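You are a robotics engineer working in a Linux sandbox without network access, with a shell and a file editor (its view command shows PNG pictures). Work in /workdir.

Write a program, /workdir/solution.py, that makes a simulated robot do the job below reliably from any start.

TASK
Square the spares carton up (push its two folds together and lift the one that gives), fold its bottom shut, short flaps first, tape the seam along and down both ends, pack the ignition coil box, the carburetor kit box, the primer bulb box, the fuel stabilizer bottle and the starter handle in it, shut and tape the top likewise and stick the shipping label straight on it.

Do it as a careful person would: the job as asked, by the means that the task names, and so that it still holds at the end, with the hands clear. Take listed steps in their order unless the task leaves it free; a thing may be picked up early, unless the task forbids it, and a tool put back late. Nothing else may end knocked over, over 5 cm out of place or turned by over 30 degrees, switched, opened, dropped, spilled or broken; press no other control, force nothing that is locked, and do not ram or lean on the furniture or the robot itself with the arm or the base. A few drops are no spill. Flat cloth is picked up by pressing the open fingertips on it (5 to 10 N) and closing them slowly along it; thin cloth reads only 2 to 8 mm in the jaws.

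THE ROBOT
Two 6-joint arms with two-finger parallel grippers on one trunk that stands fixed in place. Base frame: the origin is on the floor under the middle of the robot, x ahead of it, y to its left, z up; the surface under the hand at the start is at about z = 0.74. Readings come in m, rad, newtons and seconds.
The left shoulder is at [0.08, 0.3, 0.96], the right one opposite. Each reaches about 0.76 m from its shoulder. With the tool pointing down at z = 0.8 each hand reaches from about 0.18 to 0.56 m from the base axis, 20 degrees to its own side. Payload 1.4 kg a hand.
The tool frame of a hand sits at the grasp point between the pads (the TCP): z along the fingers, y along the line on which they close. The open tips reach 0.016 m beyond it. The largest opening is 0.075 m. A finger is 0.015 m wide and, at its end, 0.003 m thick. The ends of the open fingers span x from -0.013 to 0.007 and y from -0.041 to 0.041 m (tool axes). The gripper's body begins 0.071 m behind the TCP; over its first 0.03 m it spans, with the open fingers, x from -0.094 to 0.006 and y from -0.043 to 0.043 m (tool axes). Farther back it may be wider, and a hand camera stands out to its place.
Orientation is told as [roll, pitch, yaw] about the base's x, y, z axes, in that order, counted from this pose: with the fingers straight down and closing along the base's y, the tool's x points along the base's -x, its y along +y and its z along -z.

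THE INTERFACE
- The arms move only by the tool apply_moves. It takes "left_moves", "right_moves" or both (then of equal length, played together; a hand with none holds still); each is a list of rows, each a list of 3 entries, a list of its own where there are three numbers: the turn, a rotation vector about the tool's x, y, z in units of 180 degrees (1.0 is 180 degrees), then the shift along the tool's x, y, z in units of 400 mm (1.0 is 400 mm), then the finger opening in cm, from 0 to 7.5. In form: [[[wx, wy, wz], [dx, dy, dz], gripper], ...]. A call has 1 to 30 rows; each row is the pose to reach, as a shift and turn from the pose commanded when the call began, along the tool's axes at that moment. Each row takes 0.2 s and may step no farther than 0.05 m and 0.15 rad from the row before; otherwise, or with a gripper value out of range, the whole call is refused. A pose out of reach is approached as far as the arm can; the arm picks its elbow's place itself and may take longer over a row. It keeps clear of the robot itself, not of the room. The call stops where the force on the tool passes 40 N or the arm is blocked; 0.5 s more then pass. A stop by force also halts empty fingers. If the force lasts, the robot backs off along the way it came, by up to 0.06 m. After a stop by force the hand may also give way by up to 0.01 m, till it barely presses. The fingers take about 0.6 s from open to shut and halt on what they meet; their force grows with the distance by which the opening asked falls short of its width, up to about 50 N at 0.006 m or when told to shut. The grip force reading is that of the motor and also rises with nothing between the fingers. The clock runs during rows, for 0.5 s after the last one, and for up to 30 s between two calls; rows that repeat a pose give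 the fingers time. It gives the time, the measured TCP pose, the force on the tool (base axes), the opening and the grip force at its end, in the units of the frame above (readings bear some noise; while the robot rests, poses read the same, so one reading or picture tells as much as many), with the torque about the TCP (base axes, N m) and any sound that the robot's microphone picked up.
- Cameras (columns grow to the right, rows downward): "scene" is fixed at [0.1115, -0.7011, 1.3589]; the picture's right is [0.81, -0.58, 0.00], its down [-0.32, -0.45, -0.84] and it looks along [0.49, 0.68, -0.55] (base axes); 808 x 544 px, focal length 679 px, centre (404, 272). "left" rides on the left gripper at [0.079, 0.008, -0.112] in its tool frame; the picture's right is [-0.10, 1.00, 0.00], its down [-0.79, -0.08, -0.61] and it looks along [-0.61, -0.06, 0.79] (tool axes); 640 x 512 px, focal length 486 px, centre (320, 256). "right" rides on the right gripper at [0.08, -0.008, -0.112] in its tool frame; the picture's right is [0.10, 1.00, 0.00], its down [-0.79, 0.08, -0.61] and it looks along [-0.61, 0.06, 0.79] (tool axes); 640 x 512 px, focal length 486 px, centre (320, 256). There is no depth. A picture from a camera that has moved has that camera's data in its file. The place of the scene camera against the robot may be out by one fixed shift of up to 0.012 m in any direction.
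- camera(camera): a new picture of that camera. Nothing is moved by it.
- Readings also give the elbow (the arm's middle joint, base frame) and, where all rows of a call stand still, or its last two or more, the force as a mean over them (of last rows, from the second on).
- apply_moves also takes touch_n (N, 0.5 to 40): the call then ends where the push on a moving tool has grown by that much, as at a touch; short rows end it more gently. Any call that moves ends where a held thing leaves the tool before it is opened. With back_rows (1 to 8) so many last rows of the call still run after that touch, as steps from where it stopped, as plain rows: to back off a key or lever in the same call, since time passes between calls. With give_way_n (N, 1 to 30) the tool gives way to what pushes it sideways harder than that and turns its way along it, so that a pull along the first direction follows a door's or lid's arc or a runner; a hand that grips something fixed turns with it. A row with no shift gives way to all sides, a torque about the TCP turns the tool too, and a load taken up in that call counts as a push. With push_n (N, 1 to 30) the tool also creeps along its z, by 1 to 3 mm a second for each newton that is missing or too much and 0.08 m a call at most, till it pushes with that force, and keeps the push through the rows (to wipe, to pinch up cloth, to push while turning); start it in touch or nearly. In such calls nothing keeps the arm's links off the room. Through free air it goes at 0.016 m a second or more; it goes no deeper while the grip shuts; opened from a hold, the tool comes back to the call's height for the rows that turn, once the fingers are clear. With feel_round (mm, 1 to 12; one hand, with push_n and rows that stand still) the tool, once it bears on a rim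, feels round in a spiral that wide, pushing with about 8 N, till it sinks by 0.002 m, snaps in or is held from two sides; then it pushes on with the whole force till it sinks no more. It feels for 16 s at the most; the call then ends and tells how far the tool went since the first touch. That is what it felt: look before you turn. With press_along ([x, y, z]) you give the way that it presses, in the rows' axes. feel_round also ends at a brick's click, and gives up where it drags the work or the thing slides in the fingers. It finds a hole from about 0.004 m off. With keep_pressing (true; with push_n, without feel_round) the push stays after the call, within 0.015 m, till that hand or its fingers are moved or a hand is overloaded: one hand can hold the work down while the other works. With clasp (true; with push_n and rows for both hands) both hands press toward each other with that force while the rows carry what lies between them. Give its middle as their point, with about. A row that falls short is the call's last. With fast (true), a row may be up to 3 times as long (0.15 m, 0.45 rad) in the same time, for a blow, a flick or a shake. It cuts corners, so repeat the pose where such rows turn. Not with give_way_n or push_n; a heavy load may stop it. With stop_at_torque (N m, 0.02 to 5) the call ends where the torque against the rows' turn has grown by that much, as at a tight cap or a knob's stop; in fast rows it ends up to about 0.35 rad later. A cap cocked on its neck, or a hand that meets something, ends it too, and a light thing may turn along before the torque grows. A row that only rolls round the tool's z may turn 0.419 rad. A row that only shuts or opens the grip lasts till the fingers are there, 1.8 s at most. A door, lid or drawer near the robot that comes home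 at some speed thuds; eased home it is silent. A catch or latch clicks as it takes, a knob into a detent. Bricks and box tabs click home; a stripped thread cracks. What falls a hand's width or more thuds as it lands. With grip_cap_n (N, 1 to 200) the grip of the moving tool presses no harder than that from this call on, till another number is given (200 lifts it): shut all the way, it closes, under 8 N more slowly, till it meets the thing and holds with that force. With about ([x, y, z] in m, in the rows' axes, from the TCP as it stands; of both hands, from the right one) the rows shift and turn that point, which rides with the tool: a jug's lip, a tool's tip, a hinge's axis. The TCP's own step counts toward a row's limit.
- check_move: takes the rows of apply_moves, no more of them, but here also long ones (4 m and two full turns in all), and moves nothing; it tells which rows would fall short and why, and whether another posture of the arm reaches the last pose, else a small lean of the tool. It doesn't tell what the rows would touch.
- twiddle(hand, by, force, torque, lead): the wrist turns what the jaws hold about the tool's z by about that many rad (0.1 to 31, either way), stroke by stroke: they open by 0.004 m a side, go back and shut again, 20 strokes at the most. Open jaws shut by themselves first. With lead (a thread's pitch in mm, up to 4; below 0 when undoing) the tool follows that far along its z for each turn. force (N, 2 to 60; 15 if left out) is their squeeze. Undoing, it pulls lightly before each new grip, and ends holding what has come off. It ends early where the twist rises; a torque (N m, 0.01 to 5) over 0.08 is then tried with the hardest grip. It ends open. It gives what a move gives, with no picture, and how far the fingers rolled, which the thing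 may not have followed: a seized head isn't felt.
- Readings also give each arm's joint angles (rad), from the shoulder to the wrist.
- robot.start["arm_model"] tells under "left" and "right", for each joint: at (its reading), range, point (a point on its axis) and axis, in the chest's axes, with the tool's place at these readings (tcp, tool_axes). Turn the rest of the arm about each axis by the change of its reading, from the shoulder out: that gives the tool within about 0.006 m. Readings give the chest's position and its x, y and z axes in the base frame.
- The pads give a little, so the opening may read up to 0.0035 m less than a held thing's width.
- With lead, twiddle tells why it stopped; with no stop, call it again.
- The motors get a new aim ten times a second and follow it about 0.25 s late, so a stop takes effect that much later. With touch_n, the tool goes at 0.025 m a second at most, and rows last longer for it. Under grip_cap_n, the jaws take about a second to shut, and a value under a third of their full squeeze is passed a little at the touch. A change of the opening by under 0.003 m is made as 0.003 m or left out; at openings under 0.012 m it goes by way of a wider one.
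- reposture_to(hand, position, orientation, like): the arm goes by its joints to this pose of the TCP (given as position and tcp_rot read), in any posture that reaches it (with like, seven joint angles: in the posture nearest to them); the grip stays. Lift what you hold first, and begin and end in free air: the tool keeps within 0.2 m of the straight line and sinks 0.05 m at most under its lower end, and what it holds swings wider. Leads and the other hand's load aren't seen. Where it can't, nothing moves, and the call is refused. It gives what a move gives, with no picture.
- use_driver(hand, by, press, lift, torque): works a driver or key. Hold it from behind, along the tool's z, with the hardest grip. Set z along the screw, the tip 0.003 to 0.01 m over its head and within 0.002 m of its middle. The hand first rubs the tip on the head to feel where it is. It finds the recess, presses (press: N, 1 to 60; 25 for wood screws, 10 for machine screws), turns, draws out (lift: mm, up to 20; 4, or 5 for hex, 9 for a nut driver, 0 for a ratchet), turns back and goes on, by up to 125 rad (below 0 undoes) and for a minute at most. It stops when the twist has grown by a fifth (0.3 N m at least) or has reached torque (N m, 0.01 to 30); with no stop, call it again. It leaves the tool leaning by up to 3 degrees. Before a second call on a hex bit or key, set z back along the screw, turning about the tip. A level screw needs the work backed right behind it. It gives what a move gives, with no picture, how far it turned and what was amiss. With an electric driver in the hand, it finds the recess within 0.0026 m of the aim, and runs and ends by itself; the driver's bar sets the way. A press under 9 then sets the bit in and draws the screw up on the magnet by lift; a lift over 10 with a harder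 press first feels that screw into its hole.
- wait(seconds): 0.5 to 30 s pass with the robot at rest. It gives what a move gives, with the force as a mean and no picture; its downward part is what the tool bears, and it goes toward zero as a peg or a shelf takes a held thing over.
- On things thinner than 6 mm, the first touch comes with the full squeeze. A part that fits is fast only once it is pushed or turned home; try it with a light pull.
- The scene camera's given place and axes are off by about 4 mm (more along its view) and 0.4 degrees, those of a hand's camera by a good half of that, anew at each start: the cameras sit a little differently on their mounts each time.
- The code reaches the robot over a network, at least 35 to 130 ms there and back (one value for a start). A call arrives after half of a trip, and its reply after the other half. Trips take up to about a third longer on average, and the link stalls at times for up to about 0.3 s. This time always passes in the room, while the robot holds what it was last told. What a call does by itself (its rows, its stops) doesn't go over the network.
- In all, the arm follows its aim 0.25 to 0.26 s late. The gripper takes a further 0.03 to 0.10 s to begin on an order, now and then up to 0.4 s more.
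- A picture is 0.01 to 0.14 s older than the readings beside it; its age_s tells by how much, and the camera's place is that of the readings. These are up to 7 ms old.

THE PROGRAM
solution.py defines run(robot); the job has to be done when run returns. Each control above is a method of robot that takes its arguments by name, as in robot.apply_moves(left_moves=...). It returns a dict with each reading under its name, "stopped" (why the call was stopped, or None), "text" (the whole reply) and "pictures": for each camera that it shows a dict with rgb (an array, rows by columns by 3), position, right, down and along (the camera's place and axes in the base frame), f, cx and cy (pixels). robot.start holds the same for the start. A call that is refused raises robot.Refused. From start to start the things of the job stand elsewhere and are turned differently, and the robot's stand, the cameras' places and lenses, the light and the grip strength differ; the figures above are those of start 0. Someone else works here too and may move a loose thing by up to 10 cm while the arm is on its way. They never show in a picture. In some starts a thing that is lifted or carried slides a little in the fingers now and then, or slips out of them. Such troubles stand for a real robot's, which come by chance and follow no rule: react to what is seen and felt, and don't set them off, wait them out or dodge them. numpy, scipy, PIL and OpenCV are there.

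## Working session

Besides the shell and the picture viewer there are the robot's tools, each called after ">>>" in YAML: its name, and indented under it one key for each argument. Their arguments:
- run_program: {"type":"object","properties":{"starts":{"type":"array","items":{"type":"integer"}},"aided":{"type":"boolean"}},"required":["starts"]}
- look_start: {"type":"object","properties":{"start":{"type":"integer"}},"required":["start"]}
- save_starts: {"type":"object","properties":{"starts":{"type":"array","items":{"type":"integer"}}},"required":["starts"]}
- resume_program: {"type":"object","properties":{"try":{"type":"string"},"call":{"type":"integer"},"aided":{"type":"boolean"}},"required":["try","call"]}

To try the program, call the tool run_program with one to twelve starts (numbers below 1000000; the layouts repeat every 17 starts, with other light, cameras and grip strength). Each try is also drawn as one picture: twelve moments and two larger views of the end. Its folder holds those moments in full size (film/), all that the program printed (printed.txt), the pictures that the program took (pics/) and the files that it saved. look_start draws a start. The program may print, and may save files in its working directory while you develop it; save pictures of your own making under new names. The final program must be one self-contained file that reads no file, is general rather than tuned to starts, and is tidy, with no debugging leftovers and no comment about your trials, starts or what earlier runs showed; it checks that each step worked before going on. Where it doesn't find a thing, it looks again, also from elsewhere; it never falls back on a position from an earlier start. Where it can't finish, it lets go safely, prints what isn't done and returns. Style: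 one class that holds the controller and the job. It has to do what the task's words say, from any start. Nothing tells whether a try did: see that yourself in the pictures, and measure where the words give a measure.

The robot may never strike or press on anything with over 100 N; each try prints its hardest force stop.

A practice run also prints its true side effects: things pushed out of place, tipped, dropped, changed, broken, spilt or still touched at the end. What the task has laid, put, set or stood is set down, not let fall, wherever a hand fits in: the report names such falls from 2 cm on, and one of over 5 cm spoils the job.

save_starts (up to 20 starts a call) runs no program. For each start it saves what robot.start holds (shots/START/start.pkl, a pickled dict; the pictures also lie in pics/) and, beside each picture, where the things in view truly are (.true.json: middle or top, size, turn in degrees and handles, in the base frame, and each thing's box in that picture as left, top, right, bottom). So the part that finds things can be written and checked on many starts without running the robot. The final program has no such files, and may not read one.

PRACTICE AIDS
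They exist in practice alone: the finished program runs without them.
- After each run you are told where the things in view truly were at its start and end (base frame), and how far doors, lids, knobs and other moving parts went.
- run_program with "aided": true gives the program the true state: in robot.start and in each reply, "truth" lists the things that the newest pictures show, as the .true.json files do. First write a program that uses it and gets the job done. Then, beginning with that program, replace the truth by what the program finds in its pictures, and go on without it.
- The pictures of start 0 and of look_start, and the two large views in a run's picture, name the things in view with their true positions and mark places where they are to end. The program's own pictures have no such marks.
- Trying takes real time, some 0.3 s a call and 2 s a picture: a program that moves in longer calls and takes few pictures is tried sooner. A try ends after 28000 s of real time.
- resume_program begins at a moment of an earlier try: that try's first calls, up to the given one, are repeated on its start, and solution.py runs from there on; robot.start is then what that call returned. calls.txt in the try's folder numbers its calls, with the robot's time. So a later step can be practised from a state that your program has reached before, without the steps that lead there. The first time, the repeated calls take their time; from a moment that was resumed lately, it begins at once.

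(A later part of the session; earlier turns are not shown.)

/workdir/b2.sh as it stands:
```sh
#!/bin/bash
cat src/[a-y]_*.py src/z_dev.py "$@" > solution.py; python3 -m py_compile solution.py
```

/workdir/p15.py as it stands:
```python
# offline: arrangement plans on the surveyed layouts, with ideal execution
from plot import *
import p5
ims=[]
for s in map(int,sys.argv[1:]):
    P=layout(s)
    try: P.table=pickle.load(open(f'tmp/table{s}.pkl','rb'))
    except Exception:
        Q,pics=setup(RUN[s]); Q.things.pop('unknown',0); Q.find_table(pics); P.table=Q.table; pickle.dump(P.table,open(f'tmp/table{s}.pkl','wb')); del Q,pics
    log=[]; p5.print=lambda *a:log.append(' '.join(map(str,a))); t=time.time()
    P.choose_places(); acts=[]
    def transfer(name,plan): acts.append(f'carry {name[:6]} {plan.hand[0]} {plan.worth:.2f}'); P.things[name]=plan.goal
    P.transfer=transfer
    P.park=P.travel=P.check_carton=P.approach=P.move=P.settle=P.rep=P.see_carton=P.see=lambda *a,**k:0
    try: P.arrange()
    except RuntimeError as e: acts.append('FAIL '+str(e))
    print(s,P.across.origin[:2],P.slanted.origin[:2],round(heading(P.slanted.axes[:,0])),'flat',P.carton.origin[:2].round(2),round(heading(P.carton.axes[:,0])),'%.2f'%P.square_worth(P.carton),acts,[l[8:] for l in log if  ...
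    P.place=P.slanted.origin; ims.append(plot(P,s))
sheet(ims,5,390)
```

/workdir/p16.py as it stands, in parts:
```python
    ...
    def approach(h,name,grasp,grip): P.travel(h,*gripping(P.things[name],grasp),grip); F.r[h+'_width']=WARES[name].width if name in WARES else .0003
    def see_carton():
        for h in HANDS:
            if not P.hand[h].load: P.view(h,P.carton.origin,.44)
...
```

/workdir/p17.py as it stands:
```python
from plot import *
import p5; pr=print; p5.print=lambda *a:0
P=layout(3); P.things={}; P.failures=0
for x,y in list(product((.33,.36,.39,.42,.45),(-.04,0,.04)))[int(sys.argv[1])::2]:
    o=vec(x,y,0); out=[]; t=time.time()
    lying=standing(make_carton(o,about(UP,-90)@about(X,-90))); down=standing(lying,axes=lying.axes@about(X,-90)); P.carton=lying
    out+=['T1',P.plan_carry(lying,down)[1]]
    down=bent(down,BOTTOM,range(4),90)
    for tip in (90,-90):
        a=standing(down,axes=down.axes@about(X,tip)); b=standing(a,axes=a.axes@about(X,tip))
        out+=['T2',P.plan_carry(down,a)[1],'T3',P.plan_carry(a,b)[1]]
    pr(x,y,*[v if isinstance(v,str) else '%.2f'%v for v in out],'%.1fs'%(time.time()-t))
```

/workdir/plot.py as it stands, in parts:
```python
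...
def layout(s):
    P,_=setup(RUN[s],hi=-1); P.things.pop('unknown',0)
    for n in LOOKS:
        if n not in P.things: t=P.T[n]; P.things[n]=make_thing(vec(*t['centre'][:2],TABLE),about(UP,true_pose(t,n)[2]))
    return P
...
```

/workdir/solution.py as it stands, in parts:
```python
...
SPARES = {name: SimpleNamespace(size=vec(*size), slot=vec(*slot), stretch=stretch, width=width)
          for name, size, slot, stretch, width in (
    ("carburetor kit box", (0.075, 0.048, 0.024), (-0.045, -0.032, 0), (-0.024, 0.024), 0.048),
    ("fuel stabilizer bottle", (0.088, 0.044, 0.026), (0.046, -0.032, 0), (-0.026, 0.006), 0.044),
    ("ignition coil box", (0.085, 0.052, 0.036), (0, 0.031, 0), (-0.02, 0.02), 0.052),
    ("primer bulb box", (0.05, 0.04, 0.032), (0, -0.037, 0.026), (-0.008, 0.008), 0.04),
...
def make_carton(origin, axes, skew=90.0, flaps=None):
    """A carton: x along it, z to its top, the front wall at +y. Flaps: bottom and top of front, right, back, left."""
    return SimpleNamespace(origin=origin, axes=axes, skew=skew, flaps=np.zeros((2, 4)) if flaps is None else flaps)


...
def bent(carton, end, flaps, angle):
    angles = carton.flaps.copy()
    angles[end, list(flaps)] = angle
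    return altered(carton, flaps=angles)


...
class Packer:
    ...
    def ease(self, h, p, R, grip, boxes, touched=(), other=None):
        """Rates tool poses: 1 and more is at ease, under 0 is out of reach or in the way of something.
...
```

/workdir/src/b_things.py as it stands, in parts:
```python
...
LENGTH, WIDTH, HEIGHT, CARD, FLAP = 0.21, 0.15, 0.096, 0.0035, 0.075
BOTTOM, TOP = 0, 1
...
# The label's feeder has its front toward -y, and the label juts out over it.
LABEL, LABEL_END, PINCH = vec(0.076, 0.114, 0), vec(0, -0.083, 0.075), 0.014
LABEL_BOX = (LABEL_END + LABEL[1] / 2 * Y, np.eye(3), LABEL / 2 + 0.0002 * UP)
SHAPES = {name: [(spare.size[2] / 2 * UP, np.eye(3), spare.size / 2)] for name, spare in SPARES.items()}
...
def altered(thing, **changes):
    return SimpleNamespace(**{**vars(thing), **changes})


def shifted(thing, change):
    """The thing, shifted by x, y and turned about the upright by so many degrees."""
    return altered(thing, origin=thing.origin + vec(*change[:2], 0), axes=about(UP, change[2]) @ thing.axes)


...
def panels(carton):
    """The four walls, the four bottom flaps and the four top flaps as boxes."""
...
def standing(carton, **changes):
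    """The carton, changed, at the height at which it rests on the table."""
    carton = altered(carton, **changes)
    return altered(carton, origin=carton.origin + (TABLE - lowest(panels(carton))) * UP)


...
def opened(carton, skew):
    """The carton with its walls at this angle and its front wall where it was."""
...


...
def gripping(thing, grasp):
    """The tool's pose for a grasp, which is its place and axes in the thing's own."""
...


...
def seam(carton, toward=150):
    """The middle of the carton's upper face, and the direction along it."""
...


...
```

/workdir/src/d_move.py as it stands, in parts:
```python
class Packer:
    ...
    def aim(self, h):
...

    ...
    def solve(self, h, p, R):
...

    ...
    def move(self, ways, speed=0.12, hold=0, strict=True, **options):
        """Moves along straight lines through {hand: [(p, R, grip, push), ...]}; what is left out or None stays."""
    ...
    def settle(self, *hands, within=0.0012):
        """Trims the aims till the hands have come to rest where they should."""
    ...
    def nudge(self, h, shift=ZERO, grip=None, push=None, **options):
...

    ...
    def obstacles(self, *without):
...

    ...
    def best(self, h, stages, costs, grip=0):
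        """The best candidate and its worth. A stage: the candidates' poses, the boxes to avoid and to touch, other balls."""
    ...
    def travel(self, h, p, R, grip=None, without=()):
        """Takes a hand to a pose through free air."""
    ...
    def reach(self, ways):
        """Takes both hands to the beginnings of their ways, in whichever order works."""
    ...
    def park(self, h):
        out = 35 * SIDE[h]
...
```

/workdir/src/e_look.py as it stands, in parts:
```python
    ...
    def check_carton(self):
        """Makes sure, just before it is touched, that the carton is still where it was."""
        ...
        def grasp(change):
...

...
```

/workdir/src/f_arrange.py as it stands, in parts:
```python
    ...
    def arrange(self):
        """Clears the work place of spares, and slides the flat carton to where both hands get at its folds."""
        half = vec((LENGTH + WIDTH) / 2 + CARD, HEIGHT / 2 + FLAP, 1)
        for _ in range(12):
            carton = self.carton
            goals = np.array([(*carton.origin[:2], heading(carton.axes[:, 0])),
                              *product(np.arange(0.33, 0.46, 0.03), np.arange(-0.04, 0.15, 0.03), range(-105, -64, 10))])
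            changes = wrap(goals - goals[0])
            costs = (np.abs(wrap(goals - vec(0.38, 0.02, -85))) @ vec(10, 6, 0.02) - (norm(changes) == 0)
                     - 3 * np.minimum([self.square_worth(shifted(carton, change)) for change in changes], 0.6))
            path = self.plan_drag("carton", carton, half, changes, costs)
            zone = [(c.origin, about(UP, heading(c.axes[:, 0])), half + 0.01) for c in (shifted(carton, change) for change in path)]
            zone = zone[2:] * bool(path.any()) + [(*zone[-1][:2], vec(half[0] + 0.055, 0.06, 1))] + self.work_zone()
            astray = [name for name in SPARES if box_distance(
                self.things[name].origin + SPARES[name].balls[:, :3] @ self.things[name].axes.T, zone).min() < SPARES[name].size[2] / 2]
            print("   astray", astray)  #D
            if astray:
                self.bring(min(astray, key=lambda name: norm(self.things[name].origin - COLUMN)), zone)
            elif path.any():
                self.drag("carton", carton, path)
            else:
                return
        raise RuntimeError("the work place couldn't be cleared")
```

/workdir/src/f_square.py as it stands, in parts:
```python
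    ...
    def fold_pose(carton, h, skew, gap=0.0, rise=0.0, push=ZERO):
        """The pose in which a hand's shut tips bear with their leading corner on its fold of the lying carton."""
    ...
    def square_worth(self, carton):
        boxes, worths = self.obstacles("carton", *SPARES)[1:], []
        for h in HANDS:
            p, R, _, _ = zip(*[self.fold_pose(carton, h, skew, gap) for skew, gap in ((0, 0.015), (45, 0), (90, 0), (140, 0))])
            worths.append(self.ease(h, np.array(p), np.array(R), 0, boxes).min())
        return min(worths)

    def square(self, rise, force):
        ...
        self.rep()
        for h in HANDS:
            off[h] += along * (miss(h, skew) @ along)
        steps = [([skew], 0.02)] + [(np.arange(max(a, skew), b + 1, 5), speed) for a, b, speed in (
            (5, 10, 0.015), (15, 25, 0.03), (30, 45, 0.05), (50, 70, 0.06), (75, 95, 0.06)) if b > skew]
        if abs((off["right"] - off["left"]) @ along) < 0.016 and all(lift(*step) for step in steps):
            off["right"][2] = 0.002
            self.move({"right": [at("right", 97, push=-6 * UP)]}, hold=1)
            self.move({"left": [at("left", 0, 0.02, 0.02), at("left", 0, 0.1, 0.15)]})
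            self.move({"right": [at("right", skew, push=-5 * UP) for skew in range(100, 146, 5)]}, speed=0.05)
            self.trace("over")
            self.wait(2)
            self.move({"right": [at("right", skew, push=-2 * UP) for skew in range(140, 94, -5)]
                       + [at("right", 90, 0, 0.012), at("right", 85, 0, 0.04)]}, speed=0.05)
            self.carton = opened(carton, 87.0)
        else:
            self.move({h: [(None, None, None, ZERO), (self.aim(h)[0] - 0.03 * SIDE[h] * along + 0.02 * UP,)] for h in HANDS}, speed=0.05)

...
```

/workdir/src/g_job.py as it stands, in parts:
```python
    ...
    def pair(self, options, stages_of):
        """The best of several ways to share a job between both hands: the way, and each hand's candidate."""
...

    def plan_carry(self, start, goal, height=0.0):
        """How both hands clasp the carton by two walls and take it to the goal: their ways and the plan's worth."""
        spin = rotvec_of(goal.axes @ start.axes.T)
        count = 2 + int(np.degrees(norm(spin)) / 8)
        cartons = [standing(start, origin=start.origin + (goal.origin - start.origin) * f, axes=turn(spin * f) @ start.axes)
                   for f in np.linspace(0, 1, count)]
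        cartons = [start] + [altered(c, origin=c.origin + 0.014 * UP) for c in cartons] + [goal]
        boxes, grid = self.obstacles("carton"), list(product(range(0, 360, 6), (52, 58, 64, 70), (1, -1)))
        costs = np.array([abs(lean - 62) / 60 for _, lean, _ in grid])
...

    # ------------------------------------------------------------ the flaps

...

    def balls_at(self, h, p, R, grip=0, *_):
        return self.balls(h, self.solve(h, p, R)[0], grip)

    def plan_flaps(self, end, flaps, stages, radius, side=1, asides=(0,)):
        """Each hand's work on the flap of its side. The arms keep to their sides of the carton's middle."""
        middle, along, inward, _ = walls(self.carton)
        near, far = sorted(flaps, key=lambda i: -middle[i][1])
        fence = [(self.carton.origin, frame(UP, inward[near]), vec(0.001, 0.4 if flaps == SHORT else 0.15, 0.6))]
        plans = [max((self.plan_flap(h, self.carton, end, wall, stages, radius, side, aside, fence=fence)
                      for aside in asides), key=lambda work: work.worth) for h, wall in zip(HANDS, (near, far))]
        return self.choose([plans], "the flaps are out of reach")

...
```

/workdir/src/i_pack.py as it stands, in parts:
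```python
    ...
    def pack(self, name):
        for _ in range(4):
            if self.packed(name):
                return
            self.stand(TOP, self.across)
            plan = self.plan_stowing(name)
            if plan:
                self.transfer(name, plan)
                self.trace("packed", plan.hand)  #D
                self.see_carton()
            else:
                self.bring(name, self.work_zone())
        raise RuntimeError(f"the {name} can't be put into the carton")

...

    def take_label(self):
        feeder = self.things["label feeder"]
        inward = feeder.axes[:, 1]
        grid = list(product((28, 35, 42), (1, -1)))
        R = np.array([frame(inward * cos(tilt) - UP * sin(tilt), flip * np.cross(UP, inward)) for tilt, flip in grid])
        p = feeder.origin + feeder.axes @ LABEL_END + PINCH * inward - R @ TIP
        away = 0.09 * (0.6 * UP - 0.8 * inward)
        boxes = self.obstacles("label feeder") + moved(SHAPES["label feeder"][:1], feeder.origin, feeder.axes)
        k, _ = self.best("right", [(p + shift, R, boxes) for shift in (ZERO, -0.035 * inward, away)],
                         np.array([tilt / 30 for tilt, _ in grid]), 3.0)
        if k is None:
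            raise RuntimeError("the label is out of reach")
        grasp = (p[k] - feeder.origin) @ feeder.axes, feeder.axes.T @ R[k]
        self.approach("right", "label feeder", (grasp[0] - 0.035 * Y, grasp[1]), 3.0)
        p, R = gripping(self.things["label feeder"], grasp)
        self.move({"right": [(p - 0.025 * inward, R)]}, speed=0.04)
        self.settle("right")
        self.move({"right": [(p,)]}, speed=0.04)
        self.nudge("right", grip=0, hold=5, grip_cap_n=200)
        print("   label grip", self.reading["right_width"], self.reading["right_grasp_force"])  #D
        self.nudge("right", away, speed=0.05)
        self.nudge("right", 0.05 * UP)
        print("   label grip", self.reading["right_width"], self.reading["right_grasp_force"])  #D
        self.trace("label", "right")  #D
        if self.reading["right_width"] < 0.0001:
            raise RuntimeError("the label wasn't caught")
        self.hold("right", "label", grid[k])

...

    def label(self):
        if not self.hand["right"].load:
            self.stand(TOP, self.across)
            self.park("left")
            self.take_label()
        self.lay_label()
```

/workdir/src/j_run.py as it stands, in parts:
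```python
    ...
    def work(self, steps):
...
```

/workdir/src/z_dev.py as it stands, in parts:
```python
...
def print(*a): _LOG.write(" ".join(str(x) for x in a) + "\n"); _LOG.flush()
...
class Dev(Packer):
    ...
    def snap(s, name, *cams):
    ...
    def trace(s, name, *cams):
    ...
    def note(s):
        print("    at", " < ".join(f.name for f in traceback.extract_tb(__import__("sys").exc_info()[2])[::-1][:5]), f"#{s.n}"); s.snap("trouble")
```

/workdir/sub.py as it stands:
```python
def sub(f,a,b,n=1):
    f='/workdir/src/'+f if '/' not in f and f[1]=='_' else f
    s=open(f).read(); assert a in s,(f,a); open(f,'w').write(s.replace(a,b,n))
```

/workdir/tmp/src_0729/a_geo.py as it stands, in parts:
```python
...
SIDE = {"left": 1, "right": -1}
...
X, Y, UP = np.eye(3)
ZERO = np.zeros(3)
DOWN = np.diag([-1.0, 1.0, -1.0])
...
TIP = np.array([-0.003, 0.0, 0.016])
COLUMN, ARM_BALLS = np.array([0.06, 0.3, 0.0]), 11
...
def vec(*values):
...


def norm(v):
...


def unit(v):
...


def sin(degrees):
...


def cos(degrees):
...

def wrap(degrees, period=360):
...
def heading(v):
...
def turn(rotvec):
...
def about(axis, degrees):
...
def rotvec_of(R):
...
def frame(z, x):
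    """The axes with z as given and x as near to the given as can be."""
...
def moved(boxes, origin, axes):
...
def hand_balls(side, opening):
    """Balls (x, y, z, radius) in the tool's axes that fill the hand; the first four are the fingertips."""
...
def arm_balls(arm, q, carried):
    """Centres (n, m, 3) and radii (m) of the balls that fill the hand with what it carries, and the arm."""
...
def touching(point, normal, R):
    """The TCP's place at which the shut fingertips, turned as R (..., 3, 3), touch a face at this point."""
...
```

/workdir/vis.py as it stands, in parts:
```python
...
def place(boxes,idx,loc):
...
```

```bash
cd /workdir; python3 - <<'E'
from sub import sub
s=open('src/g_job.py').read()
a=s.index('    def plan_carry'); b=s.index('    # ------------------------------------------------------------ the flaps')
s=s[:a]+'''    def plan_carry(self, start, goal):
        """How both hands clasp the carton by two walls and take it to the goal: their ways and the plan's worth."""
        spin = rotvec_of(goal.axes @ start.axes.T)
        count = 2 + int(np.degrees(norm(spin)) / 8)
        cartons = [standing(start, origin=start.origin + (goal.origin - start.origin) * f, axes=turn(spin * f) @ start.axes)
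                   for f in np.linspace(0, 1, count)]
        cartons = [start] + [altered(c, origin=c.origin + 0.014 * UP) for c in cartons] + [goal]
        around, lean, flip, roll = np.array(list(product(range(0, 360, 6), (52, 58, 64, 70), (0, 180), (0, 18, -18)))).T
        turns, boxes = about(X, around) @ about(Y, -lean) @ about(Y, -90) @ about(UP, 90 + flip + roll), self.obstacles("carton")

        def poses(normal, carton, gap, rows=slice(None)):
            R = carton.axes @ frame(UP, normal) @ turns[rows]
            spot = normal * (np.abs(normal) @ vec(LENGTH, WIDTH, 0) / 2 + CARD + gap)
            return touching(carton.origin + carton.axes @ spot, carton.axes @ normal, R), R

        def stages_of(normal, h):
            some = [(start, 0.025), (goal, 0.025)] + [(c, 0) for c in [start, goal] + cartons[1:-1:3] + cartons[-2:-1]]
            return [(*poses(normal * SIDE[h], c, gap), boxes, panels(c)) for c, gap in some], abs(lean - 62) / 60 + abs(roll) / 50

        normals = [n for n in (X, -X, Y, -Y) if max(abs(c.axes[2] @ n) for c in (start, goal)) < 0.3
                   and (start.axes + goal.axes)[1] @ n > 0.3]
        found, worth = self.pair(normals, stages_of)
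        if found is None:
            return SimpleNamespace(worth=worth, goal=goal)
        normal, picks = found
        steps = [(start, 0.025, 0), (start, 0, 0)] + [(c, 0, 7) for c in cartons] + [(goal, 0, 0), (goal, 0.025, 0)]
        ways = {h: [(*poses(normal * SIDE[h], c, gap, k), 0, -squeeze * SIDE[h] * c.axes @ normal) for c, gap, squeeze in steps]
                for h, k in picks.items()}
        return SimpleNamespace(worth=worth, goal=goal, ways=ways,
                               note=(normal, {h: (around[k], lean[k], flip[k], roll[k]) for h, k in picks.items()}),  #D
                               )

    def carry(self, plan):
        print("   carry", plan.goal.origin[:2], round(heading(plan.goal.axes[:, 0])), plan.goal.axes[:, 2].round(), round(plan.worth, 2), str(plan.note).replace("np.int64", ""))  #D
        self.reach(plan.ways)
        self.maybe = [plan.goal]
        for rows, speed, hold in ((slice(1, 3), 0.05, 1), (slice(3, -3), 0.1, 0), (slice(-3, None), 0.05, 0)):
            self.move({h: way[rows] for h, way in plan.ways.items()}, speed=speed, hold=hold)
        self.carton, self.maybe = plan.goal, [self.carton]
        self.see_carton()

    @staticmethod
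    def good_enough(plans):
        """The first plan that is at ease, else the best."""
        seen = []
        for plan in plans:
            seen.append(plan)
            if plan.worth > 0.35:
                break
        return max(seen, key=lambda plan: plan.worth)

    def stand(self, end, place):
        """Stands the carton at a work place with this end up: tips it as often as it takes, and turns it."""
        def at(origin, bearing, tip=0):
            return standing(carton, origin=origin, axes=about(UP, wrap(bearing - now, 180)) @ carton.axes @ about(X, tip))

        for _ in range(8):
            carton, bearing = self.carton, heading(place.axes[:, 0])
            rise, now = (2 * end - 1) * carton.axes[2, 2], heading(carton.axes[:, 0])
            if rise > 0.9 and abs(wrap(bearing - now, 180)) < 8 and norm((carton.origin - place.origin)[:2]) < 0.02:
                return
            tips = [tip for tip in (90, -90) if (2 * end - 1) * (carton.axes @ about(X, tip))[2, 2] > rise + 0.5]
            if tips:
                spots = [self.across.origin + vec(x, y, 0) for y, x in product((0, 0.035, -0.035), (0, -0.025, 0.025))]
                tips.sort(key=lambda tip: (at(spots[0], 90, tip).axes @ at(spots[0], 90).axes.T)[2, 0])
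                tipped, tip, spot = self.good_enough(altered(self.plan_carry(at(spot, 90), at(spot, 90, tip)), tip=tip, spot=spot)
                                                     for spot, tip in product(spots, tips)), None, None
                there = abs(wrap(now - 90, 180)) < 5 and norm((carton.origin - tipped.spot)[:2]) < 0.012
                goals = [tipped.goal] + [at(tipped.spot, 90)] * (not there)
            else:
                goals = [at(place.origin, bearing)] + [at(place.origin, now + wrap(bearing - now, 180) / 2)] * bool(
                    abs(wrap(bearing - now, 180)) > 20)
            plan = self.good_enough(self.plan_carry(carton, goal) for goal in goals)
            if plan.worth == -np.inf:
                raise RuntimeError("the carton can't be clasped")
            self.carry(plan)
        raise RuntimeError("the carton didn't come to stand as it should")

'''+s[b:]
s=s.replace('tipped, tip, spot = self.good_enough(altered(self.plan_carry(at(spot, 90), at(spot, 90, tip)), tip=tip, spot=spot)\n                                                     for spot, tip in product(spots, tips)), None, None','tipped = self.good_enough(altered(self.plan_carry(at(spot, 90), at(spot, 90, tip)), spot=spot)\n                                          for spot, tip in product(spots, tips))')
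open('src/g_job.py','w').write(s)
sub('f_square.py','''            self.move({"left": [at("left", 0, 0.02, 0.02), at("left", 0, 0.1, 0.15)]})
''','''            self.move({"left": [at("left", 0, 0.02, 0.02), at("left", 0, 0.035, 0.05)]})
            self.carton = opened(carton, 97.0)
            self.park("left")
''')
E
python3 - <<'E'
from plot import *
T=about(X,0)@about(Y,-62)@about(Y,-90)@about(UP,90); print(T)
print((about(X,-90)@DOWN@DOWN)[2,0], about(Y,30)[2,0])
E
sed -i 's/P.plan_carry(\([a-z]*,[a-z]*\))\[1\]/P.plan_carry(\1).worth/g; s/(.33,.36,.39,.42,.45),(-.04,0,.04)/(.33,.36,.39,.42),(0,.04)/' p17.py; (python3 p17.py 0 > tmp/o1.txt 2>&1 &  python3 p17.py 1 > tmp/o2.txt 2>&1; wait); sort tmp/o1.txt tmp/o2.txt
```

```text
[[-0.      0.8829 -0.4695]
 [ 1.      0.      0.    ]
 [ 0.     -0.4695 -0.8829]]
0.0 -0.49999999999999994
0.33 0 T1 -0.14 T2 -0.14 T3 -0.03 T2 0.35 T3 0.29 0.6s
0.33 0.04 T1 -0.40 T2 -0.40 T3 0.10 T2 0.19 T3 0.29 0.7s
0.36 0 T1 0.65 T2 0.65 T3 0.95 T2 1.13 T3 1.03 0.9s
0.36 0.04 T1 0.63 T2 0.63 T3 0.66 T2 0.92 T3 1.13 0.9s
0.39 0 T1 0.79 T2 0.79 T3 0.60 T2 1.13 T3 1.13 0.8s
0.39 0.04 T1 0.75 T2 0.75 T3 0.44 T2 1.13 T3 1.13 0.8s
0.42 0 T1 0.50 T2 0.50 T3 0.04 T2 1.13 T3 1.02 0.7s
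0.42 0.04 T1 -0.07 T2 -0.07 T3 -0.21 T2 1.13 T3 1.02 0.7s
```

```bash
cd /workdir; cat > p16.sh <<'E'
#!/bin/bash
a=(); b=(); i=0; for s in "$@"; do if ((i++ % 2)); then b+=($s); else a+=($s); fi; done
(python3 p16.py ${a[@]} > tmp/o1.txt 2>&1 &  python3 p16.py ${b[@]} > tmp/o2.txt 2>&1; wait); cat tmp/o1.txt tmp/o2.txt | sed 's/#1000000//g;s/  */ /g' | cut -c1-${W:-260}
E
chmod +x p16.sh; ./p16.sh 0 1 2 4 5 6 7 10 11 12 13 14 16 9
```

```text
0 t 821.4 cpu 26 Trouble: the right hand can't reach where it has to go at move < square < square < square_up < attempt 
2 t 797.2 cpu 26
5 t 867.2 cpu 30 Trouble: the right hand found no free way at travel < lay_label < label < attempt Trouble: the right hand found no free way at travel < lay_label < label < attempt Trouble: the right hand found no free way
7 t 855.1 cpu 33 Trouble: the right hand found no free way at travel < lay_label < label < attempt Trouble: the right hand found no free way at travel < lay_label < label < attempt Trouble: the right hand found no free way
11 t 827.9 cpu 26
13 t 848.9 cpu 28 Trouble: the right hand found no free way at travel < lay_label < label < attempt Trouble: the right hand found no free way at travel < lay_label < label < attempt Trouble: the right hand found no free way
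16 t 816.4 cpu 22
1 t 869.9 cpu 29
4 t 808.1 cpu 25 Trouble: the right hand found no free way at travel < lay_label < label < attempt Trouble: the right hand found no free way at travel < lay_label < label < attempt Trouble: the right hand found no free way
6 t 819.1 cpu 28 Trouble: the right hand found no free way at travel < lay_label < label < attempt Trouble: the right hand found no free way at travel < lay_label < label < attempt Trouble: the right hand found no free way
10 t 809.5 cpu 28
12 t 828.1 cpu 30
14 t 816.7 cpu 24
9 t 843.7 cpu 26
```

```bash
cd /workdir; python3 - <<'E'
from sub import sub
sub('f_square.py','''self.fold_pose(carton, h, skew, gap) for skew, gap in ((0, 0.015), (45, 0), (90, 0), (140, 0))])''','''self.fold_pose(carton, h, *stage) for stage in (
                (0, 0.015), (0, 0.035, 0.05), (45,), (85, 0, 0.04 * (h == "right")), (145,))])''')
s=open('src/i_pack.py').read()
s=s[:s.index('    def take_label')]+'''    def label_way(self, R, angle, rise=0.0):
        """The TCP's place at which the label's free end lies on its spot and the label rises from there at this angle."""
        top, along = seam(self.carton, 90)
        end = top + LABEL_ASIDE * np.cross(UP, along) + LABEL[1] / 2 * along
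        return end + 0.99 * (LABEL[1] - PINCH) * (UP * sin(angle) - along * cos(angle)) + rise * UP - R @ TIP

    def take_label(self):
        """Pinches the label's end, level with it, and draws it off the feeder."""
        feeder = self.things["label feeder"]
        tilt, flip = np.array(list(product((28, 35, 42), (90, -90)))).T
        G = about(X, -90 - tilt) @ about(UP, flip + 90)
        g, away = LABEL_END + PINCH * Y - G @ TIP, 0.054 * UP - 0.072 * Y
        laying = about(UP, heading(seam(self.carton, 90)[1]) - 90) @ G
        boxes = self.obstacles("label feeder") + moved(SHAPES["label feeder"][:1], feeder.origin, feeder.axes)
        stages = [(feeder.origin + (g + shift) @ feeder.axes.T, feeder.axes @ G, boxes) for shift in (ZERO, -0.035 * Y, away)]
        stages += [(self.label_way(laying, *stage), laying, self.obstacles("carton"), panels(self.carton)) for stage in ((50, 0.03), (5,))]
        k, worth = self.best("right", stages, tilt / 30, 3.0)
        print("   label plan", k, worth)  #D
        if k is None:
            raise RuntimeError("the label is out of reach")
        self.approach("right", "label feeder", (g[k] - 0.035 * Y, G[k]), 3.0)
        feeder = self.things["label feeder"]
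        self.move({"right": [gripping(feeder, (g[k] - 0.025 * Y, G[k]))]}, speed=0.04)
        self.settle("right")
        self.move({"right": [gripping(feeder, (g[k], G[k]))]}, speed=0.04)
        self.nudge("right", grip=0, hold=5, grip_cap_n=200)
        print("   label grip", self.reading["right_width"], self.reading["right_grasp_force"])  #D
        self.nudge("right", feeder.axes @ away, speed=0.05)
        print("   label grip", self.reading["right_width"], self.reading["right_grasp_force"])  #D
        self.trace("label", "right")  #D
        if self.reading["right_width"] < 0.0001:
            raise RuntimeError("the label wasn't caught")
        self.hold("right", "label", (tilt[k], G[k]))
        hanging = np.array([(x, r * cos(42), -r * sin(42)) for x in (-0.025, 0.025) for r in (0.04, 0.07, 0.1)])
        self.hand["right"].held = np.c_[hanging @ G[k] + TIP, np.full(6, 0.015)]

    def lay_label(self):
        """Lands the label's free end, lowers it taut, and lets go while the left hand holds it down."""
        (top, along), (tilt, G) = seam(self.carton, 90), self.hand["right"].grasp
        across, R = np.cross(UP, along), about(UP, heading(along) - 90) @ G
        spots, boxes = touching(top + LABEL_ASIDE * across, UP, self.turns), self.obstacles("carton")
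        low = self.balls_at("right", self.label_way(R, 5), R)
        low = low[0][:, np.r_[:-ARM_BALLS - 6, -ARM_BALLS:0]], low[1][np.r_[:-ARM_BALLS - 6, -ARM_BALLS:0]]
        k, _ = self.best("left", [(spots + x * along + z * UP, self.turns, boxes, panels(self.carton), other)
                                  for x, z, other in ((0.035, 0, low), (0.035, 0.03, low), (-0.05, 0, None))],
                         1 + self.turns[:, :, 2] @ unit(UP + 0.5 * along))
        if k is None:
            raise RuntimeError("the left hand can't press the label on")
        self.travel("right", self.label_way(R, tilt + 14, 0.03), R)
        self.check_carton()
        self.settle("right")
        self.move({"right": [(self.label_way(R, angle),) for angle in np.linspace(tilt + 14, 5, 6)]}, speed=0.04)
        self.hold("right")
        self.travel("left", spots[k] + 0.035 * along + 0.03 * UP, self.turns[k], 0)
        self.move({"left": [(spots[k] + 0.035 * along,), (None, None, None, -6 * UP)]}, speed=0.05)
        self.nudge("right", grip=1.0, hold=2)
        self.nudge("right", -0.04 * along, speed=0.04)
        self.nudge("right", 0.05 * (UP - along))
        self.park("right")
        way = [(None, None, None, ZERO), (self.aim("left")[0] + 0.008 * UP,)]
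        for i, x in enumerate(np.linspace(0.047, -0.047, 6)):
            for y in (-0.025, 0, 0.025)[::1 - 2 * (i % 2)]:
                p = spots[k] + x * along + y * across
                way += [(p + gap * UP, None, None, -push * UP) for gap, push in (
                    (0.008, 0), (0, 2.4), (0, 4.8), (0, 4.8), (0, 2.4), (0.008, 0))]
        self.move({"left": way}, speed=0.14)
        self.nudge("left", 0.04 * UP)
        self.trace("labelled", "left")  #D

'''+s[s.index('    def label(self)'):]
s=s.replace('''        low = self.balls_at("right", self.label_way(R, 5), R)
        low = low[0][:, np.r_[:-ARM_BALLS - 6, -ARM_BALLS:0]], low[1][np.r_[:-ARM_BALLS - 6, -ARM_BALLS:0]]
''','''        low = arm_balls(self.arm["right"], self.solve("right", self.label_way(R, 5), R)[0], hand_balls(-1, 0))
''')
open('src/i_pack.py','w').write(s)
sub('b_things.py','LABEL, LABEL_END, PINCH = vec(0.076, 0.114, 0), vec(0, -0.083, 0.075), 0.014','LABEL, LABEL_END, PINCH, LABEL_ASIDE = vec(0.076, 0.114, 0), vec(0, -0.083, 0.075), 0.014, 0.028')
s=open('src/g_job.py').read()
a=s.index('    def balls_at'); b=s.index('    def plan_flaps')
open('src/g_job.py','w').write(s[:a]+s[b:])
E
python3 - <<'E'
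from plot import *
for f in (90,-90): print(about(X,-90-28)@about(UP,f+90))
print(frame(Y*cos(28)-UP*sin(28), np.cross(UP,Y)))
E
./p16.sh 0 4 5 6 7 13; grep "label plan" tmp/fake*.txt
```

```text
[[-1.     -0.      0.    ]
 [-0.      0.4695  0.8829]
 [-0.      0.8829 -0.4695]]
[[ 1.      0.      0.    ]
 [ 0.     -0.4695  0.8829]
 [ 0.     -0.8829 -0.4695]]
[[-1.      0.      0.    ]
 [ 0.      0.4695  0.8829]
 [ 0.      0.8829 -0.4695]]
0 t 821.2 cpu 29 Trouble: the right hand can't reach where it has to go at move < square < square < square_up < attempt 
5 t 875.1 cpu 30
7 t 851.4 cpu 34 Trouble: the label is out of reach at take_label < label < attempt Trouble: the label is out of reach at take_label < label < attempt Trouble: the label is out of reach
4 t 816.6 cpu 25
6 t 804.6 cpu 29 Trouble: the label is out of reach at take_label < label < attempt Trouble: the label is out of reach at take_label < label < attempt Trouble: the label is out of reach
13 t 858.8 cpu 31
tmp/fake0.txt:   label plan 4 -0.9357488834723281
tmp/fake13.txt:   label plan 4 -0.9351526913789558
tmp/fake4.txt:   label plan 4 -0.9328684520541491
tmp/fake5.txt:   label plan 4 -0.9409075006606598
tmp/fake6.txt:   label plan None -inf
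tmp/fake6.txt:   label plan None -inf
tmp/fake6.txt:   label plan None -inf
tmp/fake6.txt:   label plan None -inf
tmp/fake6.txt:   label plan None -inf
tmp/fake7.txt:   label plan None -inf
tmp/fake7.txt:   label plan None -inf
tmp/fake7.txt:   label plan None -inf
tmp/fake7.txt:   label plan None -inf
tmp/fake7.txt:   label plan None -inf
```

```bash
cd /workdir; cat > p18.py <<'E'
from plot import *
for s in range(17):
    P=layout(s); feeder=P.things['label feeder']; P.carton=standing(bent(bent(make_carton(vec(.39,0,0),about(UP,90)),0,range(4),90),1,range(4),90))
    tilt, flip = np.array(list(product((28, 42, 55), (90, -90)))).T
    G = about(X, -90 - tilt) @ about(UP, flip + 90)
    g, away = LABEL_END + PINCH * Y - G @ TIP, 0.054 * UP - 0.072 * Y
    laying = about(UP, heading(seam(P.carton, 90)[1]) - 90) @ G
    boxes = P.obstacles("label feeder",*SPARES) + moved(SHAPES["label feeder"][:1], feeder.origin, feeder.axes)
    stages = [(feeder.origin + (g + shift) @ feeder.axes.T, feeder.axes @ G, boxes) for shift in (ZERO, -0.035 * Y, away)]
    stages += [(P.label_way(laying, *stage), laying, P.obstacles("carton",*SPARES), panels(P.carton)) for stage in ((50, 0.03), (5,))]
    E=np.array([P.ease('right',p,R,3.,*a) for p,R,*a in stages]).clip(-9,2); M=np.array([P.solve('right',p,R)[1] for p,R,*a in stages])
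    print(s,feeder.origin[:2].round(2),round(heading(feeder.axes[:,1])),'pick',E[:3].min(0).round(1),'margin',M[:3].min(0).round(2),'lay',E[3:].min(0).round(1))
E
python3 p18.py; grep -n "tilt\|take_label\|lay_label" runs/068_start3/solution.py | tail -5; grep -n "flip\|(28" runs/068_start3/log.txt | head
```

```text
0 [ 0.55 -0.33] 27 pick [ 2.  -1.6  1.9 -2.3  1.5 -2.4] margin [ 0.59 -0.17  0.79 -0.26  0.84 -0.26] lay [-0.8 -3.4  0.5 -3.9  1.7 -3.9]
1 [ 0.57 -0.45] 28 pick [ 2.  -4.8  1.9 -5.2  1.5 -5.1] margin [ 0.49 -0.56  0.74 -0.6   0.76 -0.59] lay [-0.7 -3.5  0.5 -4.   1.7 -4. ]
2 [ 0.45 -0.38] -11 pick [-1.8 -2.2  0.3  0.2  1.2  1.2] margin [-0.2  -0.25  0.05  0.04  0.27  0.26] lay [-0.8 -3.9  0.5 -4.3  1.7 -4.2]
3 [ 0.56 -0.33] 27 pick [ 1.8 -1.7  1.9 -2.4  1.5 -2.4] margin [ 0.59 -0.18  0.8  -0.27  0.84 -0.27] lay [-0.8 -3.4  0.5 -3.9  1.7 -3.8]
4 [ 0.52 -0.36] -10 pick [-0.2  0.   1.6  1.9  1.5  1.5] margin [-0.01  0.03  0.22  0.24  0.45  0.48] lay [-0.8 -3.6  0.5 -4.1  1.7 -4. ]
5 [ 0.55 -0.3 ] -2 pick [0.3 0.4 1.8 1.9 1.5 1.5] margin [0.06 0.07 0.27 0.28 0.51 0.52] lay [-0.8 -3.5  0.5 -4.   1.7 -3.9]
6 [ 0.46 -0.32] -23 pick [-1.2  1.  -0.5  1.2 -0.2  1.5] margin [-0.13  0.16 -0.03  0.28 -0.    0.44] lay [-0.8 -3.7  0.5 -4.2  1.7 -4. ]
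7 [ 0.56 -0.29] -36 pick [-3.5 -1.  -4.   0.5 -3.9  1.5] margin [-0.4   0.52 -0.46  0.76 -0.45  0.94] lay [-0.8 -3.7  0.5 -4.2  1.6 -4.1]
8 [ 0.54 -0.42] 23 pick [ 0.9 -3.8  1.6 -4.2  1.5 -4.1] margin [ 0.51 -0.44  0.76 -0.49  0.91 -0.47] lay [-0.8 -3.3  0.5 -3.8  1.7 -3.7]
9 [ 0.68 -0.28] 13 pick [0.9 1.  1.8 1.9 1.5 1.5] margin [0.68 0.37 0.75 0.33 0.78 0.32] lay [-0.8 -3.6  0.5 -4.1  1.7 -4. ]
10 [ 0.57 -0.4 ] 37 pick [ 2.  -6.8  1.9 -6.7  1.5 -6.3] margin [ 0.46 -0.8   0.71 -0.78  0.64 -0.74] lay [-0.8 -3.6  0.5 -4.1  1.7 -4. ]
11 [ 0.61 -0.47] -5 pick [1.5 1.  1.9 1.9 1.5 1.5] margin [0.55 0.34 0.75 0.29 0.83 0.27] lay [-0.8 -3.5  0.5 -4.   1.6 -3.9]
12 [ 0.44 -0.37] 29 pick [ 0.3 -8.6  1.9 -7.3  1.5 -6.3] margin [ 0.45 -1.02  0.7  -0.86  0.72 -0.73] lay [-0.8 -3.6  0.4 -4.1  1.6 -4.1]
13 [ 0.48 -0.3 ] -10 pick [-1.4  0.1  0.6  1.8  1.5  1.5] margin [-0.15  0.03  0.09  0.23  0.32  0.43] lay [-0.8 -3.8  0.5 -4.2  1.7 -4.1]
14 [ 0.67 -0.35] 8 pick [2.  2.  1.9 1.9 1.5 1.5] margin [0.71 0.34 0.78 0.3  0.82 0.27] lay [-0.7 -3.5  0.5 -4.   1.7 -3.9]
15 [ 0.06 -0.55] -67 pick [-2.5 -9.  -2.8 -7.1 -2.4 -6.4] margin [-0.28 -1.08 -0.23 -0.83 -0.27 -0.75] lay [-0.8 -3.5  0.5 -4.   1.7 -3.9]
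16 [ 0.66 -0.36] -7 pick [1.5 1.6 1.9 1.9 1.5 1.5] margin [0.52 0.55 0.54 0.58 0.54 0.59] lay [-0.8 -3.4  0.5 -4.   1.6 -3.9]
1178:        self.travel("right", *at(tilt + 14, 0.03))
1180:        self.move({"right": [at(angle) for angle in np.linspace(tilt + 14, 5, 6)]}, speed=0.04)
1284:        if name == "packed": print("   ", [(n[:6], t["centre"], t["yaw"], t["tilt"]) for n, t in s.seen.items() if n in SPARES])
1333:    g=d.take_label(); print(g, d.reading['right_width'], d.reading['right_grasp_force']); d.trace('label','right'); d.mark('label')
1334:    d.lay_label(*g); d.park('left'); d.trace('fin'); d.look_at('left',d.seam()[0]-.03*Y,150,70,.3,7.5); d.snap('end','left'); print(d.seen.get('shipping label'))
42:(28, 1) 0.0004 51.6
```

```bash
cd /workdir; python3 - <<'E'
from sub import sub
s=open('src/i_pack.py').read()
a=s.index('    def label_way'); b=s.index('        self.approach("right", "label feeder"')
s=s[:a]+'''    @staticmethod
    def label_pose(carton, pinch, angle, rise=0.0):
        """The tool pose in which the label's free end lies on its spot and the label rises from there at this angle."""
        top, along = seam(carton, 70)
        end, R = top + LABEL_ASIDE * np.cross(UP, along) + LABEL[1] / 2 * along, about(UP, heading(along) - 90) @ pinch
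        return end + 0.99 * (LABEL[1] - PINCH) * (UP * sin(angle) - along * cos(angle)) + rise * UP - R @ TIP, R

    def plan_label(self, bearing):
        """How the right hand pinches the label so that it can also lay it on the carton when that has this bearing."""
        feeder, carton = self.things["label feeder"], standing(self.carton, origin=self.across.origin)
        carton = shifted(carton, (0, 0, wrap(bearing - heading(carton.axes[:, 0]), 180)))
        tilt, flip = np.array(list(product((28, 35, 42, 49), (0, 180)))).T
        G = about(X, -90 - tilt) @ about(UP, flip)
        g = LABEL_END + PINCH * Y - G @ TIP
        boxes = self.obstacles("carton", "label feeder", *SPARES) + moved(SHAPES["label feeder"][:1], feeder.origin, feeder.axes)
        stages = [(feeder.origin + (g + shift) @ feeder.axes.T, feeder.axes @ G, boxes + panels(carton))
                  for shift in (ZERO, -0.035 * Y, PEEL)]
        stages += [(*self.label_pose(shifted(carton, (0, 0, twist)), G, *stage), boxes, panels(carton))
                   for stage, twist in product(((55, 0.03), (5,)), (-4, 4))]
        k, worth = self.best("right", stages, (tilt - 28) / 25, 3.0)
        print("   label plan", bearing, k, round(worth, 2))  #D
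        return SimpleNamespace(worth=worth, place=carton, grasp=k is not None and (g[k], G[k]))

    def take_label(self, place, axes):
        """Pinches the label's end, coming level with it, and draws it off the feeder."""
'''+s[b:]
s=s.replace('(g[k] - 0.035 * Y, G[k])','(place - 0.035 * Y, axes)').replace('(g[k] - 0.025 * Y, G[k])','(place - 0.025 * Y, axes)').replace('gripping(feeder, (g[k], G[k]))','gripping(feeder, (place, axes))').replace('feeder.axes @ away','feeder.axes @ PEEL')
s=s.replace('(tilt[k], G[k]))','(place, axes))').replace('hanging @ G[k]','hanging @ axes')
s=s.replace('''        (top, along), (tilt, G) = seam(self.carton, 90), self.hand["right"].grasp
        across, R = np.cross(UP, along), about(UP, heading(along) - 90) @ G
''','''        (top, along), pinch = seam(self.carton, 70), self.hand["right"].grasp[1]
        across, steep = np.cross(UP, along), 14 - np.degrees(np.arcsin(pinch[2, 2]))
''').replace('self.solve("right", self.label_way(R, 5), R)','self.solve("right", *self.label_pose(self.carton, pinch, 5))')
s=s.replace('self.travel("right", self.label_way(R, tilt + 14, 0.03), R)','self.travel("right", *self.label_pose(self.carton, pinch, steep, 0.03))')
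s=s.replace('[(self.label_way(R, angle),) for angle in np.linspace(tilt + 14, 5, 6)]','[self.label_pose(self.carton, pinch, angle) for angle in np.linspace(steep, 5, 6)]')
s=s.replace('''            self.stand(TOP, self.across)
            self.park("left")
            self.take_label()
''','''            plan = max(map(self.plan_label, (80, 70, 60, 50)), key=lambda plan: min(plan.worth, 0.8))
            if not plan.grasp:
                raise RuntimeError("the label is out of reach")
            self.stand(TOP, plan.place)
            self.park("left")
            self.take_label(*plan.grasp)
''')
open('src/i_pack.py','w').write(s)
sub('b_things.py','LABEL, LABEL_END, PINCH, LABEL_ASIDE = vec(0.076, 0.114, 0), vec(0, -0.083, 0.075), 0.014, 0.028','LABEL, LABEL_END, PEEL = vec(0.076, 0.114, 0), vec(0, -0.083, 0.075), vec(0, -0.072, 0.054)\nPINCH, LABEL_ASIDE = 0.014, 0.028')
sub('z_dev.py','''" < ".join(f.name for f in''','''" < ".join(f"{f.name}:{f.lineno}" for f in''')
E
./p16.sh 0 2 6 7 12 13; for s in 0 2 6 7 12 13; do grep "label plan" tmp/fake$s.txt | cut -c14- | tr '\n' ' '; grep "   carry" tmp/fake$s.txt | tail -1; done
```

```text
0 t 839.2 cpu 26 Trouble: the right hand can't reach where it has to go at move:804 < square:1537 < square:18 < square_up:1552 < attempt:1999 
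6 t 836.9 cpu 27
12 t 835.4 cpu 30
2 t 816.2 cpu 23
7 t 854.2 cpu 27
13 t 845.4 cpu 24
 80 7 0.26  70 7 0.26  60 7 0.26  50 7 0.26    carry [0.39 0.02] -120 [-0.  0.  1.] 0.9 (array([-1., -0., -0.]), {'right': ((0), (52), (180), (0)), 'left': ((354), (52), (0), (0))})
 80 7 0.09  70 7 0.09  60 6 0.09  50 6 0.09    carry [0.39 0.  ] -120 [-0.  0.  1.] 1.13 (array([-1., -0., -0.]), {'left': ((342), (52), (0), (0)), 'right': ((354), (52), (180), (0))})
 80 None -inf  70 None -inf  60 6 0.26  50 6 0.26    carry [0.39 0.  ] -120 [-0.  0.  1.] 1.13 (array([-1., -0., -0.]), {'left': ((348), (52), (0), (0)), 'right': ((354), (52), (180), (0))})
 80 None -inf  70 None -inf  60 6 0.26  50 6 0.26    carry [0.39 0.  ] 50 [ 0. -0.  1.] 0.76 (array([0., 1., 0.]), {'left': ((354), (64), (0), (0)), 'right': ((24), (52), (180), (0))})
 80 7 0.25  70 7 0.25  60 7 0.25  50 7 0.26    carry [0.39 0.  ] 50 [ 0. -0.  1.] 1.13 (array([0., 1., 0.]), {'right': ((24), (58), (180), (0)), 'left': ((24), (52), (0), (0))})
 80 7 0.26  70 7 0.26  60 7 0.26  50 7 0.26    carry [0.39 0.  ] 50 [ 0. -0.  1.] 0.75 (array([0., 1., 0.]), {'left': ((354), (64), (0), (0)), 'right': ((18), (58), (180), (0))})
```

```bash
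cd /workdir; python3 - <<'E'
from sub import sub
sub('i_pack.py','(tilt - 28) / 25, 3.0)','(tilt - 28) / 25, 0)')
E
sed -n 1537p <(cat src/[a-z]_*.py); grep -m3 -E "places|drag plan" tmp/fake0.txt; ./p16.sh 2 6 7 12 13 3; for s in 2 6 7 12 13 3; do grep "label plan" tmp/fake$s.txt | cut -c14- | tr '\n' ' '; echo; done
```

```text
            self.move({"right": [at("right", skew, push=-5 * UP) for skew in range(100, 146, 5)]}, speed=0.05)
   places [0.39  0.02  0.863] [0.43  0.02  0.863] 149.99999999999997
   drag plan carton [ -0.0235   0.0734 -50.6376] [ -0.0882   0.0426 -97.4192] 1.73
   drag plan carton [ -0.0235   0.0734 -50.6376] [ -0.0882   0.0426 -97.4192] 1.33
2 t 797.2 cpu 24
7 t 853.8 cpu 30
13 t 867.6 cpu 27
6 t 836.3 cpu 30
12 t 825.3 cpu 28
3 t 814.8 cpu 24
 80 7 0.13  70 7 0.13  60 7 0.13  50 7 0.13 
 80 None -inf  70 0 0.46  60 0 1.29  50 0 1.29 
 80 None -inf  70 None -inf  60 6 0.46  50 2 0.75 
 80 3 0.93  70 3 0.93  60 3 0.93  50 3 0.93 
 80 7 0.46  70 7 0.46  60 4 0.74  50 4 0.74 
 80 1 1.29  70 1 1.29  60 1 1.29  50 1 1.29 
```

```bash
cd /workdir; python3 - <<'E'
from sub import sub
sub('f_arrange.py','range(-105, -64, 10))])','range(-125, -54, 10))])')
sub('f_arrange.py','''            costs = (np.abs(wrap(goals - vec(0.38, 0.02, -85))) @ vec(10, 6, 0.02) - (norm(changes) == 0)
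                     - 3 * np.minimum([self.square_worth(shifted(carton, change)) for change in changes], 0.6))
''','''            costs = np.abs(wrap(goals - vec(0.38, 0.02, -85))) @ vec(10, 6, 0.02) - (norm(changes) == 0)
            costs += np.interp([self.square_worth(shifted(carton, change)) for change in changes], (-3, 0, 0.6), (30, 2, 0))
''')
E
(python3 p15.py 0 1 3 5 7 12 > tmp/o1.txt 2>&1 &  python3 p15.py 13 14 16 6 11 2 > tmp/o2.txt 2>&1; wait); cat tmp/o1.txt tmp/o2.txt | cut -c1-200; ./p16.sh 0
```

```text
0 [0.39 0.02] [0.43 0.02] 150 flat [0.33 0.08] -95 0.11 ['carry carbur l 1.30', 'carry primer l 1.30'] ['carton left 330.0 0.0 0.0 1.3'] 5s
1 [0.39 0.  ] [ 0.43 -0.02] 150 flat [0.36 0.05] -85 0.69 ['carry starte l 1.30', 'carry carbur l 1.30'] ['carton right 135.0 0.0 0.0 1.3'] 6s
3 [0.39 0.  ] [ 0.42 -0.02] 150 flat [0.37 0.05] -77 0.24 [] [] 2s
5 [0.39 0.  ] [ 0.42 -0.02] 150 flat [0.36 0.02] -85 0.72 ['carry starte l 1.30', 'carry fuel s l 1.30', 'carry igniti l 0.62'] ['carton left 210.0 0.0 0.0 1.3'] 7s
7 [0.39 0.  ] [0.43 0.  ] 150 flat [0.36 0.05] -75 0.40 ['carry starte l 1.27', 'carry fuel s l 1.23'] ['carton left 345.0 0.0 0.0 1.3'] 6s
12 [0.39 0.  ] [ 0.42 -0.02] 144 flat [0.36 0.05] -95 1.44 ['carry starte l 1.27'] ['carton left 285.0 0.0 0.0 1.3'] 6s
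13 [0.39 0.  ] [ 0.43 -0.02] 150 flat [0.36 0.05] -95 0.64 ['carry igniti l 1.30', 'carry fuel s r 0.38'] ['carton left 45.0 0.0 0.0 1.3'] 5s
14 [0.39 0.  ] [ 0.42 -0.02] 150 flat [0.39 0.02] -85 0.66 ['carry starte l 1.30'] ['ignitio left 0 -30 0 1.0', 'carton left 345.0 0.0 0.0 1.3'] 5s
16 [0.39 0.  ] [ 0.43 -0.02] 150 flat [0.35 0.03] -83 1.77 [] [] 2s
6 [0.39 0.  ] [ 0.42 -0.02] 150 flat [0.39 0.02] -75 0.63 [] ['carton left 270.0 0.0 0.0 1.3'] 3s
11 [0.39 0.  ] [ 0.42 -0.02] 150 flat [0.39 0.02] -85 1.35 ['carry fuel s l 1.27', 'carry starte l 1.30', 'carry starte l 1.27'] ['carton left 45.0 0.0 0.0 1.3'] 6s
2 [0.39 0.  ] [ 0.43 -0.02] 150 flat [ 0.36 -0.01] -85 1.16 [] ['carton left 345.0 0.0 0.0 1.3'] 3s
0 t 823.2 cpu 27 Trouble: the right hand can't reach where it has to go at move:804 < square:1537 < square:18 < square_up:1552 < attempt:1999 
```

```bash
cd /workdir; cat > e32.py <<'E'
def run(robot):
    d = Dev(robot)
    try: d.work(d.steps())
    except Exception: print(traceback.format_exc()[-900:])
    d.snap("end")
E
./b2.sh e32.py
```

```text
(no output)
```

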